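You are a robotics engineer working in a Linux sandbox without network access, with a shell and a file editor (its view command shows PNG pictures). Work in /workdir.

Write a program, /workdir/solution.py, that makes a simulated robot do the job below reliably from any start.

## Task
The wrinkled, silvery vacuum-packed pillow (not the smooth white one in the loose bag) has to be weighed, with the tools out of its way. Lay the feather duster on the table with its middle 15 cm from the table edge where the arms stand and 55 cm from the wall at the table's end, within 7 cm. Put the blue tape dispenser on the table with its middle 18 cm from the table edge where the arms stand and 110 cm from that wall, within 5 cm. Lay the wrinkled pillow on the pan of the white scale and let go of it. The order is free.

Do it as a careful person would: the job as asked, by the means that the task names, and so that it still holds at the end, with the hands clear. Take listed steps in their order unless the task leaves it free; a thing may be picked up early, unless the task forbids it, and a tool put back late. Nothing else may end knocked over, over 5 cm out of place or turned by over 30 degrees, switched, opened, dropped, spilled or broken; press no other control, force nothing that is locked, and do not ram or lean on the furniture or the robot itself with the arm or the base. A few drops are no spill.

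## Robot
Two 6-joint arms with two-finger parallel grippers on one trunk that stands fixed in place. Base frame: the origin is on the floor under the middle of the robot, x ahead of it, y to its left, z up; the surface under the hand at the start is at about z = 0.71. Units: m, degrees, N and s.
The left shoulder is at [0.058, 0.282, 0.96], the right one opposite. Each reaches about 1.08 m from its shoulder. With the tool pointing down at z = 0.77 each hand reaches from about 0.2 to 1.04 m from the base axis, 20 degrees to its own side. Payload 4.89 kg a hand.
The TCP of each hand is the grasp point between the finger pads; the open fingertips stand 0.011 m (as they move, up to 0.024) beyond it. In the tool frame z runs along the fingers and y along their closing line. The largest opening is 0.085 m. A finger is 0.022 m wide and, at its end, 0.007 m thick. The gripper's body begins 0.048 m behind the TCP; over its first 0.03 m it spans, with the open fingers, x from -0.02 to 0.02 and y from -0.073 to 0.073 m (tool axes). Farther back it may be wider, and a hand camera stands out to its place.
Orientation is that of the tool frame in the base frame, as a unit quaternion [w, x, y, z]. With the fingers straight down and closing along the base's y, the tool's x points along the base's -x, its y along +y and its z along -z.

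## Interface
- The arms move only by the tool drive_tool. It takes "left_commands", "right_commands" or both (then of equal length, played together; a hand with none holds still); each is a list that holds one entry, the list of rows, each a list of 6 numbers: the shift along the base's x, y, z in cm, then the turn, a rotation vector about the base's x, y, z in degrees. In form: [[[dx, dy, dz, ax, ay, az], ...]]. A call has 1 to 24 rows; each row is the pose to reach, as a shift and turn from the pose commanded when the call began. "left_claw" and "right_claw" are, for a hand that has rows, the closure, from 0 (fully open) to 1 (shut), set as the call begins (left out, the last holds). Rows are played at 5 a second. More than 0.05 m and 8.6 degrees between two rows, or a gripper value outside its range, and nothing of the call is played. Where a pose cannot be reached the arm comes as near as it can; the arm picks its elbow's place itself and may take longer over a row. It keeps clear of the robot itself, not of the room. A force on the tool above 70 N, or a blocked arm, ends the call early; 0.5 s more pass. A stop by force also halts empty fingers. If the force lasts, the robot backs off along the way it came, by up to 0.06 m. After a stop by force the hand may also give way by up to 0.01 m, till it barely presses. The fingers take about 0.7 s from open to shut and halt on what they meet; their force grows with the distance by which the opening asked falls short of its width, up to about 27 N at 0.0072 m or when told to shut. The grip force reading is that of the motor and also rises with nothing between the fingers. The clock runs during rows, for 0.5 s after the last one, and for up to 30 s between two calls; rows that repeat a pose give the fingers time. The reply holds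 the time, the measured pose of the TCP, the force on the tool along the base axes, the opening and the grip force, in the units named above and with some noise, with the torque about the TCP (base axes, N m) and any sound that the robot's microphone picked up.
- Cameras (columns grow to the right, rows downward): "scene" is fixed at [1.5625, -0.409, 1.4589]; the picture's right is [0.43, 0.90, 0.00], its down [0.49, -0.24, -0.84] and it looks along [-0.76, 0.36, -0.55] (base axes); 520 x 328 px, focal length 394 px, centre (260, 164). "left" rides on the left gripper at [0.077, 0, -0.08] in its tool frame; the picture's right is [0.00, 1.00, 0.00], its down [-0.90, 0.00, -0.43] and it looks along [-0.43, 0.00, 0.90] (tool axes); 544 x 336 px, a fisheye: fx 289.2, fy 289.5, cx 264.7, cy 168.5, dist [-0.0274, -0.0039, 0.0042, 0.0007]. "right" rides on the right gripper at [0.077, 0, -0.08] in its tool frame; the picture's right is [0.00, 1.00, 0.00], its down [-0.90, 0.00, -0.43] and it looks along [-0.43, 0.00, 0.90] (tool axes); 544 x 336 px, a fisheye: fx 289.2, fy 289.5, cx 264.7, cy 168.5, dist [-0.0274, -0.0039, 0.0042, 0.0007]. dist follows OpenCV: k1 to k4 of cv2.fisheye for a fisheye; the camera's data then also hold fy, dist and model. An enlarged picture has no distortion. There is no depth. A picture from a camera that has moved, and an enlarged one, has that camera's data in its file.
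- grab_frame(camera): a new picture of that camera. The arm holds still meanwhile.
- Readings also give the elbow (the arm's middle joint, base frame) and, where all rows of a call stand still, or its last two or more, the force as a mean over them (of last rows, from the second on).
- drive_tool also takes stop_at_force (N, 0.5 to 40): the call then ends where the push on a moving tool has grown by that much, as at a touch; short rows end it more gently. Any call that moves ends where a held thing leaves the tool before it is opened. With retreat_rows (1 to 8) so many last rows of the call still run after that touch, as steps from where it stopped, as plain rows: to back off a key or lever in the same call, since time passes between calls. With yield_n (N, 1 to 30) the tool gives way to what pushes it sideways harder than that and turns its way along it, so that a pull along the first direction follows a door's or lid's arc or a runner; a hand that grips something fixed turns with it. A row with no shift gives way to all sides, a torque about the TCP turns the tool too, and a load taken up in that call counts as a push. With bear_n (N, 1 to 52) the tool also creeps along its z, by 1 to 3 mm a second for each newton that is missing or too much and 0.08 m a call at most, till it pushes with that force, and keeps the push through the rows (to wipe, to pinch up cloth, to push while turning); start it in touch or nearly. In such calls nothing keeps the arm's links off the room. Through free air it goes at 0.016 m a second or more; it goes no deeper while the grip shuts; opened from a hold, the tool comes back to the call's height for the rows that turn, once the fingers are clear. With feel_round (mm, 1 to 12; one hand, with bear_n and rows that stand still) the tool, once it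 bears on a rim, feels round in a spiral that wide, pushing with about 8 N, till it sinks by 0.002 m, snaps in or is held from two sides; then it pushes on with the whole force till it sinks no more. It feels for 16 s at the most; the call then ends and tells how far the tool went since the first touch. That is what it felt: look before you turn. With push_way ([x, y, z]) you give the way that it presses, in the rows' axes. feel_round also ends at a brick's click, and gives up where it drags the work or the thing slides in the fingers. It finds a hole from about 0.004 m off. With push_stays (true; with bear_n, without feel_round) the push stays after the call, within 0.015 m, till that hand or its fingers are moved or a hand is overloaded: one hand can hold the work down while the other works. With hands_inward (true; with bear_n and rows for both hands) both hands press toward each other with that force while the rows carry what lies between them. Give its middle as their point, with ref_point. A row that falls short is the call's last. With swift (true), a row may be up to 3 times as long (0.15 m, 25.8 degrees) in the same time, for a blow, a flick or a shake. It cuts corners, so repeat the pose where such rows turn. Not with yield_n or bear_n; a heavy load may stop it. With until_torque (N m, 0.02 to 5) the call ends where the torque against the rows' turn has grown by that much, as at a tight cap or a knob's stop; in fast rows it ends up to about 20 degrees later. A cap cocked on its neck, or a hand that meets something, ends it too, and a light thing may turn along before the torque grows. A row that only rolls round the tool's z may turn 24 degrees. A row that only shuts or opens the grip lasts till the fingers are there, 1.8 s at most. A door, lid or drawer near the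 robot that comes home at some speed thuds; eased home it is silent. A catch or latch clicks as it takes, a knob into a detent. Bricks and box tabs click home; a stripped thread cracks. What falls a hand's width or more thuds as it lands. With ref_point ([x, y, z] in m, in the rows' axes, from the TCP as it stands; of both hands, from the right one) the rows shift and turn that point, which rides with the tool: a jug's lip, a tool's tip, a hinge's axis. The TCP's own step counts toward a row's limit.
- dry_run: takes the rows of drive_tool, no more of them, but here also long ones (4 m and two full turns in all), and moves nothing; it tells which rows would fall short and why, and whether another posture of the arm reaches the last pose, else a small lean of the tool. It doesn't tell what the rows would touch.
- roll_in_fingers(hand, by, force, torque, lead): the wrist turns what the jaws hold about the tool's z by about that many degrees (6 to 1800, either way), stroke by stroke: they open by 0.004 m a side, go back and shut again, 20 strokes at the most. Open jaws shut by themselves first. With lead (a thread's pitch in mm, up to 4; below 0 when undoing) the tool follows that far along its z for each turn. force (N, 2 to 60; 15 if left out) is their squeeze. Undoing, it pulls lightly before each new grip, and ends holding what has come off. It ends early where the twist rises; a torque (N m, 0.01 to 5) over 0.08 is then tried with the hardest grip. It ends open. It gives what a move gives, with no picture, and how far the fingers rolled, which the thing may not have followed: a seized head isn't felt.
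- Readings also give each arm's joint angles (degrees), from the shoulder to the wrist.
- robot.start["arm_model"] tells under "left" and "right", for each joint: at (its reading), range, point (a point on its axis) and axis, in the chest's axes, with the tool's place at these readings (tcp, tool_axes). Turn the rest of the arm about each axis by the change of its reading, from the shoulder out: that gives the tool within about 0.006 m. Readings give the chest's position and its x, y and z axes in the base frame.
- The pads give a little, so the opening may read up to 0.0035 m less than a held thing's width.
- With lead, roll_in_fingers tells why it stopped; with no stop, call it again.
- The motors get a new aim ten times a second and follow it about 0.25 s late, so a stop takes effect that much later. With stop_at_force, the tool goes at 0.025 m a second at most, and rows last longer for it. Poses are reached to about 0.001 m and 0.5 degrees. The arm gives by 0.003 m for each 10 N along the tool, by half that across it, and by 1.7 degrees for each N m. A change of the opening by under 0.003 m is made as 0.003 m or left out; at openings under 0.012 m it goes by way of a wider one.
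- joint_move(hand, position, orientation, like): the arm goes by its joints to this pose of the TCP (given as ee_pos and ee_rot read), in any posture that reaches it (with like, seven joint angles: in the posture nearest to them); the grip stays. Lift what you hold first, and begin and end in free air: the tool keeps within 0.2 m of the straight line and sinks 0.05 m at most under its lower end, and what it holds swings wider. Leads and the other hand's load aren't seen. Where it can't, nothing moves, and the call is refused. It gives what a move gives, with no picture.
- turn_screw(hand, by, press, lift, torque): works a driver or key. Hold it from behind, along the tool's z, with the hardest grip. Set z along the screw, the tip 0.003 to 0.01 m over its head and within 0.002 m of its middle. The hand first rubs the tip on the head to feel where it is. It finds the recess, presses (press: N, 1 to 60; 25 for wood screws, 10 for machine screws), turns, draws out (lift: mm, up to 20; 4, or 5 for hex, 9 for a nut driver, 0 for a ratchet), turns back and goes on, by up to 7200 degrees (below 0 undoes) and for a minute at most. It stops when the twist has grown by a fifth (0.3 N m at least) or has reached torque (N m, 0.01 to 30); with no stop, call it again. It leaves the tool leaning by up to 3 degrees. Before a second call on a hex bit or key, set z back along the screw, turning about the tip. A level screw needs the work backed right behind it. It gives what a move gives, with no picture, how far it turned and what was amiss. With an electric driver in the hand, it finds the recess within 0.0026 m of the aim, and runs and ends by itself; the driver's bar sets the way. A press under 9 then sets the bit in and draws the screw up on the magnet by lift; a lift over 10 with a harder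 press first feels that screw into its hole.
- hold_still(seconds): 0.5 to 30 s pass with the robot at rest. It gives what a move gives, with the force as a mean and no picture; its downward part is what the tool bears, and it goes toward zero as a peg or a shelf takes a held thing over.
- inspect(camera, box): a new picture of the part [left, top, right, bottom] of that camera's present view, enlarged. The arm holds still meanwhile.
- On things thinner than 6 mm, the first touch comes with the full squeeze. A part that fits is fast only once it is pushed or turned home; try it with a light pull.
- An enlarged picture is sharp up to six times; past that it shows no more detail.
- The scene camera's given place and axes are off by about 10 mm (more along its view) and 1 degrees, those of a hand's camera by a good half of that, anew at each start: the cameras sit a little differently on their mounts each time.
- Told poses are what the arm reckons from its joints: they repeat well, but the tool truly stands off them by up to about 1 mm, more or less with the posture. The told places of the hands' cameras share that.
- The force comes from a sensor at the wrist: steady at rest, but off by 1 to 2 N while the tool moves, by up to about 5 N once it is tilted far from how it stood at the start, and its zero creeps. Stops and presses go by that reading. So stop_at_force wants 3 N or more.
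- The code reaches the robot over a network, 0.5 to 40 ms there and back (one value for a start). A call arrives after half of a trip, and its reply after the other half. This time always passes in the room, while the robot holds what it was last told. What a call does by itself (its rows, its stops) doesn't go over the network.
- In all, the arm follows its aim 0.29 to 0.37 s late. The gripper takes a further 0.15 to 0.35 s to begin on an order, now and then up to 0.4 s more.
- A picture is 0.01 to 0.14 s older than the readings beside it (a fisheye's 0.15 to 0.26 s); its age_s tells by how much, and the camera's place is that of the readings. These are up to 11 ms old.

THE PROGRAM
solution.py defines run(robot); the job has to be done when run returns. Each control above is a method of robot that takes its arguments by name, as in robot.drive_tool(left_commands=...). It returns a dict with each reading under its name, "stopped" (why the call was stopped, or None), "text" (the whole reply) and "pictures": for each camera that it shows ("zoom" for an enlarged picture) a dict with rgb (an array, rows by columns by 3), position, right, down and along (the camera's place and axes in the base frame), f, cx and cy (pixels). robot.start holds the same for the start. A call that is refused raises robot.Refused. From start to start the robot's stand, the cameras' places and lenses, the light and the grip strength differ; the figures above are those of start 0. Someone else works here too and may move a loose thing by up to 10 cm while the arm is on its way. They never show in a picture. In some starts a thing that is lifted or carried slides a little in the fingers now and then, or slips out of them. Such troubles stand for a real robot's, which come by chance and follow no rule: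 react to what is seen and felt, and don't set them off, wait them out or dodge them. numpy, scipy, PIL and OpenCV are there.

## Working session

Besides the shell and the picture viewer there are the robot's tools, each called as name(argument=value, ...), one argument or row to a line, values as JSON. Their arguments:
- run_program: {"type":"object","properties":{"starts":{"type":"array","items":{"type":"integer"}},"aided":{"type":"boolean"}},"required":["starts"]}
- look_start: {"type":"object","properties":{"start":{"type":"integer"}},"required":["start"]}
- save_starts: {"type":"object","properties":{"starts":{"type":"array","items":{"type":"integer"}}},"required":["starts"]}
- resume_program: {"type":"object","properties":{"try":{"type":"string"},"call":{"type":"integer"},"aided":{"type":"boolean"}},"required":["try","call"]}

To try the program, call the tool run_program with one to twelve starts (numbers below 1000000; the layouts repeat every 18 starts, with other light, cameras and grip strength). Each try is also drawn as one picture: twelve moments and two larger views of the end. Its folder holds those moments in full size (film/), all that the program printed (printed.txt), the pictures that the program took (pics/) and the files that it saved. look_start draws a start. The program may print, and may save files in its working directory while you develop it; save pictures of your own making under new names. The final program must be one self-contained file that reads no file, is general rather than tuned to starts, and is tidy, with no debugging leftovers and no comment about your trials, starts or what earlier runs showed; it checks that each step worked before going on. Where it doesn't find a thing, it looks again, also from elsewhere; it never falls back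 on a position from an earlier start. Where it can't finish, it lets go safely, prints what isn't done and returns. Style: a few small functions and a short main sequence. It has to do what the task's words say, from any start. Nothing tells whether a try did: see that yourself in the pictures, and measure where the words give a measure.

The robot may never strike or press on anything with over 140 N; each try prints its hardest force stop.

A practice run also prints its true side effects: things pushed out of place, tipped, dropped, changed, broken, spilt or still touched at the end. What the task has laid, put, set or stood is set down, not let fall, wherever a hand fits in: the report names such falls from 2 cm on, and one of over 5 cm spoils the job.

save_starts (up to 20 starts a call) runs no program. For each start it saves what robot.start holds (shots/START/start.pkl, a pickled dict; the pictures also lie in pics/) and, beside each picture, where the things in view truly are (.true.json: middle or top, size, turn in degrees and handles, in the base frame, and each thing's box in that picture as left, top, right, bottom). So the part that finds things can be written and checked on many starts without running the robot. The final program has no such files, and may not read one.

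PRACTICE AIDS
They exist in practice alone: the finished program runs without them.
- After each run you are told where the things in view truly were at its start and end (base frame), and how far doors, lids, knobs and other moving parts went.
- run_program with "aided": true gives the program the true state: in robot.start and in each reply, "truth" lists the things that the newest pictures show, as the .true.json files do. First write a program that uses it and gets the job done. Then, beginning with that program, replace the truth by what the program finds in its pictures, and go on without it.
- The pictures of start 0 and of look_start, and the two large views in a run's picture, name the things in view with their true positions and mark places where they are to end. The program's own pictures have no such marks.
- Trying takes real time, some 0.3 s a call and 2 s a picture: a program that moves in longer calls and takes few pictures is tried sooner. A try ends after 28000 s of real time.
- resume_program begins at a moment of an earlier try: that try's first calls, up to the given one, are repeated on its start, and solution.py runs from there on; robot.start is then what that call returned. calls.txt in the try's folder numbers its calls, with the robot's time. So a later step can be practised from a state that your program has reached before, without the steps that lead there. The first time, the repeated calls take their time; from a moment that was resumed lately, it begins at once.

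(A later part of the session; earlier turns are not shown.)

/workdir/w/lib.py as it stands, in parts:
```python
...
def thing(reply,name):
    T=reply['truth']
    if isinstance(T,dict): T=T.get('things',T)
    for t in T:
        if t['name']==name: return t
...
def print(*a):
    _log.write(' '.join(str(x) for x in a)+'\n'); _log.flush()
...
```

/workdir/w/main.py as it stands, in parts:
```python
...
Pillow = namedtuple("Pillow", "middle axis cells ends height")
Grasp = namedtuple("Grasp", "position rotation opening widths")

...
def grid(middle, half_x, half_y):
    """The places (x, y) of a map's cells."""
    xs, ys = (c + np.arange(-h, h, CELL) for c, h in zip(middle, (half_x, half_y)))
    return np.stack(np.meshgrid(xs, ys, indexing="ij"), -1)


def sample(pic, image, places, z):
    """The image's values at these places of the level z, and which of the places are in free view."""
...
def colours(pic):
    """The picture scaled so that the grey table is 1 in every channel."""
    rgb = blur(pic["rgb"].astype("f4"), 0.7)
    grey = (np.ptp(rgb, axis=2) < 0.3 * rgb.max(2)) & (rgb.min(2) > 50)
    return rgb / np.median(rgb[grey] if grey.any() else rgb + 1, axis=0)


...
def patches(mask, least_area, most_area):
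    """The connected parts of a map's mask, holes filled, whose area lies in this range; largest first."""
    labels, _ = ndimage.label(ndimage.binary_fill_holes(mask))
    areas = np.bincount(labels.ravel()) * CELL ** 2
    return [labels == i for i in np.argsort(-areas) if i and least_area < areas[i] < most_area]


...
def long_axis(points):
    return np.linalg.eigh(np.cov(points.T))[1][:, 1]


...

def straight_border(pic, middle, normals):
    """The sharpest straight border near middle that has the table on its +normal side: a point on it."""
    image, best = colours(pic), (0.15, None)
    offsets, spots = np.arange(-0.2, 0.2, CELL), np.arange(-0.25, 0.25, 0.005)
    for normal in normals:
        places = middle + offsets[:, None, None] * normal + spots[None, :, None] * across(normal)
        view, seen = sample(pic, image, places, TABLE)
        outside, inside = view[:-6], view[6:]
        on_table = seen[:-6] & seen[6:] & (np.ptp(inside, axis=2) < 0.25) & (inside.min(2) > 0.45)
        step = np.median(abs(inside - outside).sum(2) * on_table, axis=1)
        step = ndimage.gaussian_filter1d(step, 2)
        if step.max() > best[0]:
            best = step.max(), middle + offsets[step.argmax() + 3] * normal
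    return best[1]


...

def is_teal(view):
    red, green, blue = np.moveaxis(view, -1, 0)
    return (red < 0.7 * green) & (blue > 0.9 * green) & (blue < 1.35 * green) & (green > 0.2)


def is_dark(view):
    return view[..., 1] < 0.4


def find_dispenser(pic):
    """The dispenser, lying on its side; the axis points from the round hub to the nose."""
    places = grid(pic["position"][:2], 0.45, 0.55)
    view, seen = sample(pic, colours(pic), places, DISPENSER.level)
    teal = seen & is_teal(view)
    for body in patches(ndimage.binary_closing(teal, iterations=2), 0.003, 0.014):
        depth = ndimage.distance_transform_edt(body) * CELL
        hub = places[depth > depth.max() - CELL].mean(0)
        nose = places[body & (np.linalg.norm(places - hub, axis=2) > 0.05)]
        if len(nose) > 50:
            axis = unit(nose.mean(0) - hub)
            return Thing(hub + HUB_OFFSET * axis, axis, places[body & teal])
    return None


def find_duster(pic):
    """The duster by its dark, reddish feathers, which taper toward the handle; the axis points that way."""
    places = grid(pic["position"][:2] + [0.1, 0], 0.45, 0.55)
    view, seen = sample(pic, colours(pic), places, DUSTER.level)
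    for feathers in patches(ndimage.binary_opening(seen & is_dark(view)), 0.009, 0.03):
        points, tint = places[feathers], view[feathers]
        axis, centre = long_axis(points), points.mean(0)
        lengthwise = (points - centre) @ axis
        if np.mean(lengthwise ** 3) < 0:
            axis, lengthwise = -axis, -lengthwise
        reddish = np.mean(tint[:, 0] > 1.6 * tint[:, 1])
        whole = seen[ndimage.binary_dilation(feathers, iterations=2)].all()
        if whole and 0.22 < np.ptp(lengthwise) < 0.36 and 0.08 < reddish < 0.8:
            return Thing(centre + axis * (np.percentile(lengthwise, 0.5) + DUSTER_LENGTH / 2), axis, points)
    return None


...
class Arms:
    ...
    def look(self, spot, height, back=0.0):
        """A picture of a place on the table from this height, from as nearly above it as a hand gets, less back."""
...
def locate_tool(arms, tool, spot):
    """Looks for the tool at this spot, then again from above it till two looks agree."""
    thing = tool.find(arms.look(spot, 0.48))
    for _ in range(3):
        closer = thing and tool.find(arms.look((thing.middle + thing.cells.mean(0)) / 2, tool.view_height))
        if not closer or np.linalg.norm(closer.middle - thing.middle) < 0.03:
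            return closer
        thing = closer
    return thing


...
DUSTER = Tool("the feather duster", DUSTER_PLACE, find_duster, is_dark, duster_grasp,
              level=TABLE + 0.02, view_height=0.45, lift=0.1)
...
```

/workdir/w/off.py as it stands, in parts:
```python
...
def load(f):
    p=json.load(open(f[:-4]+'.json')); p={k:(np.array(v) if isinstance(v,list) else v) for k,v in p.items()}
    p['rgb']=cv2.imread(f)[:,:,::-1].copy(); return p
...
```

run_program(
  starts=[124,125,126,127],
  aided=true,
)

```text
start 124: the program ran to its end; ended at 296 s after 195 calls; force stops 0; side effects: none; picture: runs/017_start124/film.png
truly, at the start (base frame, m): feather duster middle [1.03, 0.486, 0.727], turned -170.0 degrees; packing table back strip top [0.415, -0.15, 0.71], turned 90.0 degrees; tape dispenser middle [0.636, -0.052, 0.758], turned 90.0 degrees; vacuum-packed pillow middle [0.97, 0.041, 0.74]; parcel scale pan top [0.668, -0.05, 0.728], turned -90.0 degrees; parcel scale tare button middle [0.564, -0.105, 0.729], slid to -0.0 (shut 0.0, open 0.002); tape brake middle [0.672, -0.089, 0.758], turned to -0.0 degrees (shut 0.0, open 2.0); packing tape roll middle [0.668, -0.05, 0.758], turned to 0.0 degrees (shut 0.0, open 360.0); parcel scale middle [0.65, -0.05, 0.719], turned -90.0 degrees; packing tape roll middle [0.605, 0.54, 0.734], turned 90.0 degrees; packing tape roll middle [0.6, 0.4, 0.734], turned 90.0 degrees; shipping label middle [0.6, 0.24, 0.71], turned -98.0 degrees
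truly, at the end (base frame, m): feather duster middle [0.428, 0.159, 0.727], turned -88.0 degrees; packing table back strip top [0.415, -0.15, 0.71], turned 90.0 degrees; tape dispenser middle [0.46, -0.398, 0.74], turned 86.0 degrees; vacuum-packed pillow middle [0.685, -0.048, 0.756]; parcel scale pan top [0.668, -0.05, 0.728], turned -90.0 degrees; packing tape roll middle [0.493, -0.398, 0.74], turned to -0.1 degrees (shut 0.0, open 360.0); tape brake middle [0.495, -0.437, 0.74], turned to -0.0 degrees (shut 0.0, open 2.0); packing tape roll middle [0.6, 0.4, 0.734], turned 90.0 degrees; shipping label middle [0.6, 0.24, 0.71], turned -98.0 degrees
truly, parts that move: parcel scale tare button slides from 0 (shut) to 2 (open) mm: -0 at the start, -0 to -0 on the way, -0 at the end; tape brake turns from 0 (shut) to 2 (open) degrees: -0 at the start, -0 to -0 on the way, -0 at the end; packing tape roll turns from 0 (shut) to 360 (open) degrees: 0 at the start, 0 to 0 on the way, 0 at the end; packing tape roll turns from 0 (shut) to 360 (open) degrees: 0 at the start, -0.1 to 0 on the way, -0.1 at the end; packing tape roll turns from 0 (shut) to 360 (open) degrees: -0.1 at the start, -0.1 to -0.1 on the way, -0.1 at the end; packing tape roll turns from 0 (shut) to 360 (open) degrees: -0.1 at the start, -0.1 to -0.1 on the way, -0.1 at the end; packing tape roll turns from 0 (shut) to 360 (open) degrees: -0.1 at the start, -0.1 to -0.1 on the way, -0.1 at the end; packing tape roll turns from 0 (shut) to 360 (open) degrees: -0.1 at the start, -0.1 to -0.1 on the way, -0.1 at the end

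start 125: the program ran to its end; ended at 359 s after 242 calls; force stops 0; side effects: none; picture: runs/017_start125/film.png
truly, at the start (base frame, m): feather duster middle [0.98, 0.436, 0.727], turned -170.0 degrees; packing table back strip top [0.365, -0.2, 0.71], turned 90.0 degrees; tape dispenser middle [0.586, -0.102, 0.758], turned 90.0 degrees; vacuum-packed pillow middle [0.92, -0.009, 0.74]; parcel scale pan top [0.618, -0.1, 0.728], turned -90.0 degrees; packing tape roll middle [0.55, 0.35, 0.734], turned 90.0 degrees; tape brake middle [0.622, -0.139, 0.758], turned to -0.0 degrees (shut 0.0, open 2.0); packing tape roll middle [0.555, 0.49, 0.734], turned 90.0 degrees; packing tape roll middle [0.618, -0.1, 0.758], turned to 0.0 degrees (shut 0.0, open 360.0); shipping label middle [0.55, 0.19, 0.71], turned -98.0 degrees; parcel scale middle [0.6, -0.1, 0.719], turned -90.0 degrees; bag bundle middle [0.819, 0.598, 0.78]; parcel scale tare button middle [0.514, -0.155, 0.729], slid to -0.0 (shut 0.0, open 0.002)
truly, at the end (base frame, m): feather duster middle [0.366, 0.091, 0.727], turned -81.0 degrees; packing table back strip top [0.365, -0.2, 0.71], turned 90.0 degrees; tape dispenser middle [0.419, -0.448, 0.74], turned 89.0 degrees; vacuum-packed pillow middle [0.622, -0.095, 0.756]; parcel scale pan top [0.618, -0.1, 0.728], turned -90.0 degrees; packing tape roll middle [0.451, -0.447, 0.74], turned to -0.3 degrees (shut 0.0, open 360.0); tape brake middle [0.454, -0.486, 0.74], turned to -0.0 degrees (shut 0.0, open 2.0); packing tape roll middle [0.55, 0.35, 0.734], turned 90.0 degrees; shipping label middle [0.55, 0.19, 0.71], turned -98.0 degrees; packing tape roll middle [0.555, 0.49, 0.734], turned 90.0 degrees
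truly, parts that move: tape brake turns from 0 (shut) to 2 (open) degrees: -0 at the start, -0 to -0 on the way, -0 at the end; packing tape roll turns from 0 (shut) to 360 (open) degrees: 0 at the start, 0 to 0 on the way, 0 at the end; parcel scale tare button slides from 0 (shut) to 2 (open) mm: -0 at the start, -0 to -0 on the way, -0 at the end; packing tape roll turns from 0 (shut) to 360 (open) degrees: -0 at the start, -0 to -0 on the way, -0 at the end; packing tape roll turns from 0 (shut) to 360 (open) degrees: -0 at the start, -0 to -0 on the way, -0 at the end; packing tape roll turns from 0 (shut) to 360 (open) degrees: -0.3 at the start, -0.3 to -0.3 on the way, -0.3 at the end; packing tape roll turns from 0 (shut) to 360 (open) degrees: -0.3 at the start, -0.3 to -0.3 on the way, -0.3 at the end; packing tape roll turns from 0 (shut) to 360 (open) degrees: -0.3 at the start, -0.3 to -0.3 on the way, -0.3 at the end
Not done: the feather duster: it is not found.

start 126: the program ran to its end; ended at 314 s after 209 calls; force stops 0; side effects: none; picture: runs/017_start126/film.png
truly, at the start (base frame, m): feather duster middle [0.98, 0.386, 0.727], turned -170.0 degrees; packing table back strip top [0.365, -0.25, 0.71], turned 90.0 degrees; tape dispenser middle [0.586, -0.152, 0.758], turned 90.0 degrees; vacuum-packed pillow middle [0.92, -0.059, 0.74]; parcel scale pan top [0.618, -0.15, 0.728], turned -90.0 degrees; tape brake middle [0.622, -0.189, 0.758], turned to -0.0 degrees (shut 0.0, open 2.0); packing tape roll middle [0.618, -0.15, 0.758], turned to 0.0 degrees (shut 0.0, open 360.0); parcel scale tare button middle [0.514, -0.205, 0.729], slid to -0.0 (shut 0.0, open 0.002); parcel scale middle [0.6, -0.15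, 0.719], turned -90.0 degrees; packing tape roll middle [0.555, 0.44, 0.734], turned 90.0 degrees; packing tape roll middle [0.55, 0.3, 0.734], turned 90.0 degrees; shipping label middle [0.55, 0.14, 0.71], turned -98.0 degrees
truly, at the end (base frame, m): feather duster middle [0.888, 0.421, 0.727], turned -169.0 degrees; packing table back strip top [0.365, -0.25, 0.71], turned 90.0 degrees; tape dispenser middle [0.412, -0.5, 0.74], turned 88.0 degrees; vacuum-packed pillow middle [0.626, -0.152, 0.756]; parcel scale pan top [0.618, -0.15, 0.728], turned -90.0 degrees; packing tape roll middle [0.444, -0.499, 0.74], turned to -0.8 degrees (shut 0.0, open 360.0); tape brake middle [0.447, -0.538, 0.74], turned to -0.0 degrees (shut 0.0, open 2.0); packing tape roll middle [0.55, 0.3, 0.734], turned 90.0 degrees; packing tape roll middle [0.555, 0.44, 0.734], turned 90.0 degrees; shipping label middle [0.55, 0.14, 0.71], turned -98.0 degrees; parcel scale tare button middle [0.514, -0.205, 0.729], slid to -0.0 (shut 0.0, open 0.002)
truly, parts that move: tape brake turns from 0 (shut) to 2 (open) degrees: -0 at the start, -0 to -0 on the way, -0 at the end; packing tape roll turns from 0 (shut) to 360 (open) degrees: 0 at the start, 0 to 0 on the way, 0 at the end; parcel scale tare button slides from 0 (shut) to 2 (open) mm: -0 at the start, -0 to -0 on the way, -0 at the end; packing tape roll turns from 0 (shut) to 360 (open) degrees: -0.5 at the start, -0.5 to -0.5 on the way, -0.5 at the end; packing tape roll turns from 0 (shut) to 360 (open) degrees: -0.5 at the start, -0.5 to -0.5 on the way, -0.5 at the end; packing tape roll turns from 0 (shut) to 360 (open) degrees: -0.7 at the start, -0.7 to -0.7 on the way, -0.7 at the end; packing tape roll turns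 from 0 (shut) to 360 (open) degrees: -0.7 at the start, -0.7 to -0.7 on the way, -0.7 at the end; packing tape roll turns from 0 (shut) to 360 (open) degrees: -0.8 at the start, -0.8 to -0.8 on the way, -0.8 at the end
Not done: the feather duster: it is not found.
Not done: the feather duster: it is not found.

start 127: the program ran to its end; ended at 296 s after 192 calls; force stops 0; side effects: none; picture: runs/017_start127/film.png
truly, at the start (base frame, m): feather duster middle [0.98, 0.486, 0.727], turned -170.0 degrees; packing table back strip top [0.365, -0.15, 0.71], turned 90.0 degrees; tape dispenser middle [0.586, -0.052, 0.758], turned 90.0 degrees; vacuum-packed pillow middle [0.92, 0.041, 0.74]; parcel scale pan top [0.618, -0.05, 0.728], turned -90.0 degrees; tape brake middle [0.622, -0.089, 0.758], turned to -0.0 degrees (shut 0.0, open 2.0); packing tape roll middle [0.618, -0.05, 0.758], turned to 0.0 degrees (shut 0.0, open 360.0); parcel scale tare button middle [0.514, -0.105, 0.729], slid to -0.0 (shut 0.0, open 0.002); parcel scale middle [0.6, -0.05, 0.719], turned -90.0 degrees; packing tape roll middle [0.55, 0.4, 0.734], turned 90.0 degrees; shipping label middle [0.55, 0.24, 0.71], turned -98.0 degrees; packing tape roll middle [0.555, 0.54, 0.734], turned 90.0 degrees; bag bundle middle [0.819, 0.648, 0.78]
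truly, at the end (base frame, m): feather duster middle [0.377, 0.163, 0.727], turned -86.0 degrees; packing table back strip top [0.365, -0.15, 0.71], turned 90.0 degrees; tape dispenser middle [0.419, -0.392, 0.74], turned 89.0 degrees; vacuum-packed pillow middle [0.63, -0.046, 0.756]; parcel scale pan top [0.618, -0.05, 0.728], turned -90.0 degrees; tape brake middle [0.455, -0.43, 0.74], turned to -0.0 degrees (shut 0.0, open 2.0); packing tape roll middle [0.451, -0.39, 0.74], turned to -0.6 degrees (shut 0.0, open 360.0); packing tape roll middle [0.55, 0.4, 0.734], turned 90.0 degrees; shipping label middle [0.55, 0.24, 0.71], turned -98.0 degrees
truly, parts that move: tape brake turns from 0 (shut) to 2 (open) degrees: -0 at the start, -0 to -0 on the way, -0 at the end; packing tape roll turns from 0 (shut) to 360 (open) degrees: 0 at the start, 0 to 0 on the way, 0 at the end; parcel scale tare button slides from 0 (shut) to 2 (open) mm: -0 at the start, -0 to -0 on the way, -0 at the end; packing tape roll turns from 0 (shut) to 360 (open) degrees: 0 at the start, -0.6 to 0 on the way, -0.6 at the end; packing tape roll turns from 0 (shut) to 360 (open) degrees: -0.2 at the start, -0.2 to -0.2 on the way, -0.2 at the end; packing tape roll turns from 0 (shut) to 360 (open) degrees: -0.3 at the start, -0.3 to -0.3 on the way, -0.3 at the end; packing tape roll turns from 0 (shut) to 360 (open) degrees: -0.5 at the start, -0.5 to -0.5 on the way, -0.5 at the end; packing tape roll turns from 0 (shut) to 360 (open) degrees: -0.5 at the start, -0.5 to -0.5 on the way, -0.5 at the end
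```

```bash
cd /workdir; for f in runs/017_*/log.txt; do echo $f; grep -E 'MOVE|STALE|still|carry_tool|blocked|holds_pillow False|unmoved False|find_pillow|False l.*array|False r.*array' $f | cut -c1-110 | sed 's/find_pillow middle=/P/; s/ends=.*height/h/' | tr -s ' ' | tr '\n' ';'; echo; done
```

```text
runs/017_start124/log.txt
STALE the tape dispenser [ 0.015 -0.064];still_there False;carry_tool True;still_there True;carry_tool True;MOVE duster [0. 0.04];still_there True;STALE the feather duster [ 0.062 -0.012];still_there False;carry_tool True;still_there True;carry_tool True;P[0.972 0.036] axis=[-0.087 0.996] h=0.059;MOVE pillow [0. 0.09] 2;P[0.973 0.136] axis=[-0.122 0.993] h=0.061;P[ 0.687 -0.055] axis=[0.07 0.998] h=0.076;
runs/017_start125/log.txt
STALE the tape dispenser [ 0.028 -0.038];still_there False;carry_tool True;still_there True;carry_tool True;P[ 0.924 -0.019] axis=[-0.087 0.996] h=0.057;MOVE pillow [ 0. -0.1] -2;P[ 0.927 -0.121] axis=[-0.035 0.999] h=0.058;P[ 0.629 -0.1 ] axis=[-0.017 1. ] h=0.073;MOVE duster [0.05 0.03];still_there True; t 311.1 False l [0.989 0.459 0.859] F[0.3, 0.0, 0.0] w0.0851 [array([0.991, 0.459, 0.95 ])];STALE the feather duster [0.009 0.019];still_there True;carry_tool True;
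runs/017_start126/log.txt
STALE the tape dispenser [0.076 0.003];still_there False;carry_tool True;still_there True;carry_tool True;MOVE duster [-0.09 0.03];still_there True;P[ 0.92 -0.075] axis=[-0.07 0.998] h=0.057;MOVE pillow [-0.05 0.08] -7;P[0.868 0.007] axis=[0.035 0.999] h=0.06;P[ 0.631 -0.164] axis=[0.017 1. ] h=0.078;
runs/017_start127/log.txt
STALE the tape dispenser [0.026 0.011];still_there False;carry_tool True;still_there True;carry_tool True;MOVE duster [ 0.07 -0.02];still_there True; t 88.3 False l [0.99 0.475 0.839] F[-0.3, 0.4, -0.6] w0.0317 [array([1.016, 0.467, 0.84 ])]; t 100.1 False l [0.988 0.475 0.858] F[-0.1, -0.2, -0.3] w0.0851 [array([0.989, 0.475, 0.95 ])];STALE the feather duster [-0.023 0.071];still_there False;carry_tool True;still_there True;carry_tool True;P[0.919 0.04 ] axis=[-0.087 0.996] h=0.059;MOVE pillow [0.04 0.08] -3;P[0.963 0.128] axis=[0.017 1. ] h=0.06;P[ 0.637 -0.05 ] axis=[-0.035 0.999] h=0.074;
```

```bash
cd /workdir; cat > w/t9.py <<'E'
import sys; sys.path.insert(0,'w')
from main import *; from off import *
np.set_printoptions(precision=3,suppress=True,linewidth=200)
ims=[]
for run,lo in (('017_start125',0),('017_start126',80)):
  k=0
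  for f in sorted(glob.glob(f'runs/{run}/pics/*left.png')):
    pic=load(f)
    if pic['position'][0]<0.6 or pic['position'][2]<1.1 or int(f.split('/')[-1][:3])<lo or pic['position'][1]<0.25: continue
    k+=1
    if k>3: break
    places = grid(pic["position"][:2] + [0.1, 0], 0.45, 0.55)
    view, seen = sample(pic, colours(pic), places, DUSTER.level)
    m=ndimage.binary_opening(seen & is_dark(view))
    im=(view[:,:,::-1]*110).clip(0,255).astype('u1'); im[~seen]//=3; im[m&~ndimage.binary_erosion(m)]=(0,255,0)
    im=im[100:400,100:450].copy(); cv2.putText(im,f[-13:]+str(find_duster(pic) is not None),(5,20),0,0.6,(255,255,255),1); ims.append(im)
    for fe in patches(m,0.005,0.1):
        p=places[fe]; a=long_axis(p); t=view[fe]
        if p.mean(0)[0]<1.1: print(f[-13:],p.mean(0),'A %.3f L %.2f red %.2f'%(fe.sum()*4e-6,np.ptp(p@a),np.mean(t[:,0]>1.6*t[:,1])),seen[ndimage.binary_dilation(fe,iterations=2)].all())
while len(ims)<6: ims.append(ims[0]*0)
cv2.imwrite('w/t.png',np.vstack([np.hstack(ims[i:i+3]) for i in (0,3)]))
E
python w/t9.py; grep find_duster runs/017_start125/log.txt | cut -c12-50 | tr '\n' ';'
```

```text
/061_left.png [0.88 0.42] A 0.018 L 0.28 red 0.24 False
/072_left.png [0.878 0.419] A 0.019 L 0.29 red 0.24 True
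/075_left.png [0.878 0.42 ] A 0.019 L 0.29 red 0.24 False
/083_left.png [0.798 0.406] A 0.019 L 0.28 red 0.22 False
/087_left.png [0.828 0.412] A 0.014 L 0.22 red 0.09 False
/090_left.png [0.795 0.405] A 0.017 L 0.28 red 0.27 False
 middle=[0.988 0.414] axis=[0.987 0.16 ; None; None; None; middle=[0.97  0.433] axis=[0.989 0.148; None; middle=[0.976 0.431] axis=[0.988 0.153; None; None; None; None; None; None; None; None; None; middle=[0.976 0.431] axis=[0.989 0.151; None; None; None; middle=[0.989 0.415] axis=[0.988 0.151; None; middle=[0.971 0.433] axis=[0.989 0.148; middle=[0.971 0.434] axis=[0.989 0.149; middle=[1.023 0.466] axis=[0.985 0.175; middle=[1.023 0.466] axis=[0.984 0.176; middle=[0.361 0.086] axis=[-0.149  0.9; middle=[0.361 0.086] axis=[-0.153  0.9;
```

View /workdir/w/t.png

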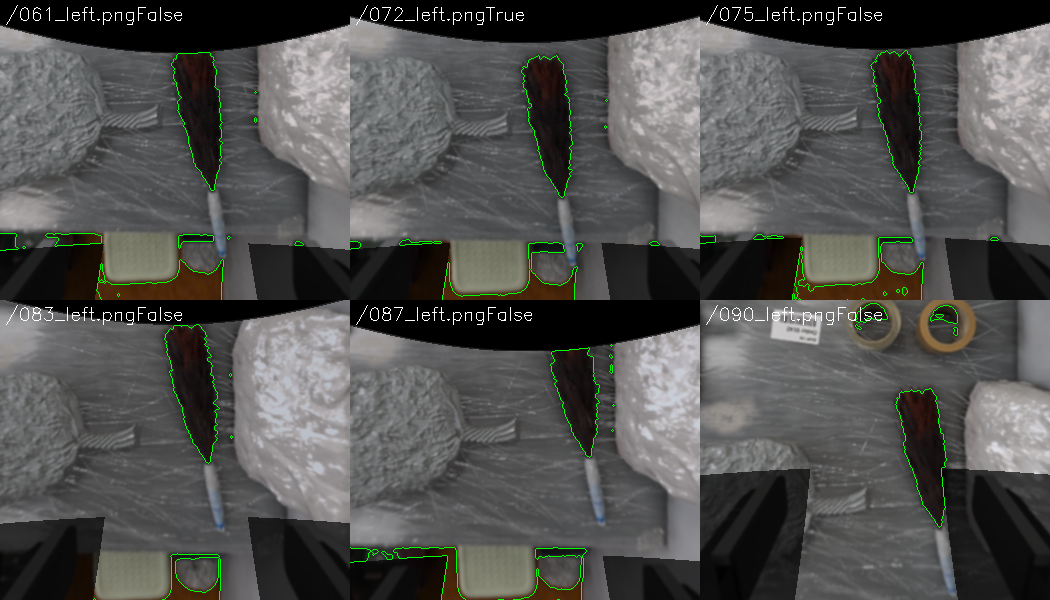

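```bash
cd /workdir; python - <<'E'
s=open('w/main.py').read()
def rep(a,b):
    global s
    assert s.count(a)==1,(s.count(a),a); s=s.replace(a,b)
rep("arms.look((thing.middle + thing.cells.mean(0)) / 2, tool.view_height)","arms.look(thing.cells.mean(0), tool.view_height)")
rep('''        whole = seen[ndimage.binary_dilation(feathers, iterations=2)].all()
        if whole and 0.22 < np.ptp(lengthwise) < 0.36 and 0.08 < reddish < 0.8:
''','''        around = ndimage.binary_dilation(feathers, iterations=8) & ~ndimage.binary_dilation(feathers, iterations=4)
        on_table = np.mean((seen & is_grey(view))[around]) > 0.65
        if on_table and 0.17 < np.ptp(lengthwise) < 0.36 and 0.05 < reddish < 0.8:
''')
rep('''seen[:-6] & seen[6:] & (np.ptp(inside, axis=2) < 0.25) & (inside.min(2) > 0.45)''','''seen[:-6] & seen[6:] & is_grey(inside)''')
i=s.index('def is_teal'); j=s.index('def find_dispenser'); blk=s[i:j]; s=s[:i]+s[j:]
rep('def straight_border','''def is_grey(view):
    return (np.ptp(view, axis=-1) < 0.25) & (view.min(-1) > 0.45)


'''+blk+'def straight_border')
rep('''np.linalg.norm(closer.middle - thing.middle) < 0.03''','''np.linalg.norm(closer.middle - thing.middle) < 0.02''')
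open('w/main.py','w').write(s)
E
cat > w/t11.py <<'E'
import sys; sys.path.insert(0,'w')
from main import *; from off import *; from cache import OFF
from multiprocessing import Pool
np.set_printoptions(precision=3,suppress=True,linewidth=200)
def one(f):
    p=load(f)
    if not 1.12<p['position'][2]<1.2: return None
    off=np.array(OFF[int(f.split('start')[1].split('/')[0])%18]); d=find_duster(p)
    return d and (f[5:],d.middle-off,d.axis,d.cells.mean(0)-off,np.ptp(d.cells@d.axis))
F=[f for f in sorted(glob.glob('runs/01[3457]*/pics/*.png')) if 'scene' not in f and '/000_' not in f]
with Pool(2) as p: R=[r for r in p.map(one,F,20) if r]
a=[r for r in R if np.linalg.norm(r[3]-[0.885,0.37])<0.05]; b=[r for r in R if np.linalg.norm(r[3]-[0.385,-0.04])<0.06]
print(len(F),len(R),len(a),len(b),'wrong way',sum(r[2][0]<0 for r in a),sum(r[2][1]<0 for r in b))
print('start err pct',np.percentile([np.linalg.norm(r[1]-[0.98,0.386]) for r in a],[25,50,75,90]))
for r in R:
    if not any(r is x for x in a+b): print(r[0][4:],r[3].round(2),round(r[4],2),end='; ')
E
OMP_NUM_THREADS=1 python w/t11.py
```

```text
824 266 111 116 wrong way 0 0
start err pct [0.006 0.008 0.013 0.036]
start100/pics/082_right.png [ 1.16 -0.34] 0.3; start102/pics/082_right.png [ 1.18 -0.34] 0.32; start105/pics/078_right.png [ 1.16 -0.36] 0.19; start107/pics/078_right.png [ 1.16 -0.37] 0.21; start111/pics/088_right.png [ 1.19 -0.37] 0.2; start118/pics/087_left.png [0.49 0.05] 0.29; start118/pics/090_left.png [0.49 0.05] 0.3; start119/pics/087_left.png [0.58 0.13] 0.28; start119/pics/090_left.png [0.58 0.13] 0.28; start119/pics/128_left.png [ 1.17 -0.33] 0.36; start119/pics/161_left.png [ 1.17 -0.31] 0.22; start121/pics/087_left.png [0.76 0.28] 0.28; start121/pics/091_left.png [0.76 0.28] 0.29; start121/pics/126_right.png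 [ 1.17 -0.34] 0.36; start121/pics/162_right.png [ 1.17 -0.34] 0.3; start121/pics/172_right.png [ 1.17 -0.36] 0.23; start122/pics/086_left.png [0.79 0.28] 0.28; start122/pics/090_left.png [0.79 0.28] 0.28; start123/pics/101_left.png [0.84 0.35] 0.28; start123/pics/104_left.png [0.84 0.35] 0.29; start125/pics/251_left.png [0.93 0.4 ] 0.28; start125/pics/254_left.png [0.93 0.4 ] 0.29; start126/pics/083_left.png [0.8  0.41] 0.28; start126/pics/087_left.png [0.83 0.41] 0.22; start126/pics/090_left.png [0.79 0.4 ] 0.28; start126/pics/094_left.png [0.76 0.4 ] 0.18; start126/pics/097_right.png [0.81 0.4 ] 0.28; start126/pics/101_right.png [0.78 0.39] 0.2; start126/pics/122_right.png [0.81 0.4 ] 0.28; start126/pics/125_right.png [0.82 0.4 ] 0.28; start126/pics/128_right.png [0.82 0.4 ] 0.28; start126/pics/159_left.png [0.8  0.41] 0.28; start126/pics/162_left.png [0.8  0.41] 0.28; start126/pics/165_left.png [0.8  0.41] 0.28; start126/pics/217_left.png [0.76 0.4 ] 0.18; start126/pics/220_right.png [0.77 0.39] 0.2; start126/pics/223_left.png [0.8 0.4] 0.28; start126/pics/233_right.png [0.81 0.4 ] 0.28; start126/pics/237_left.png [0.83 0.41] 0.22; 
```

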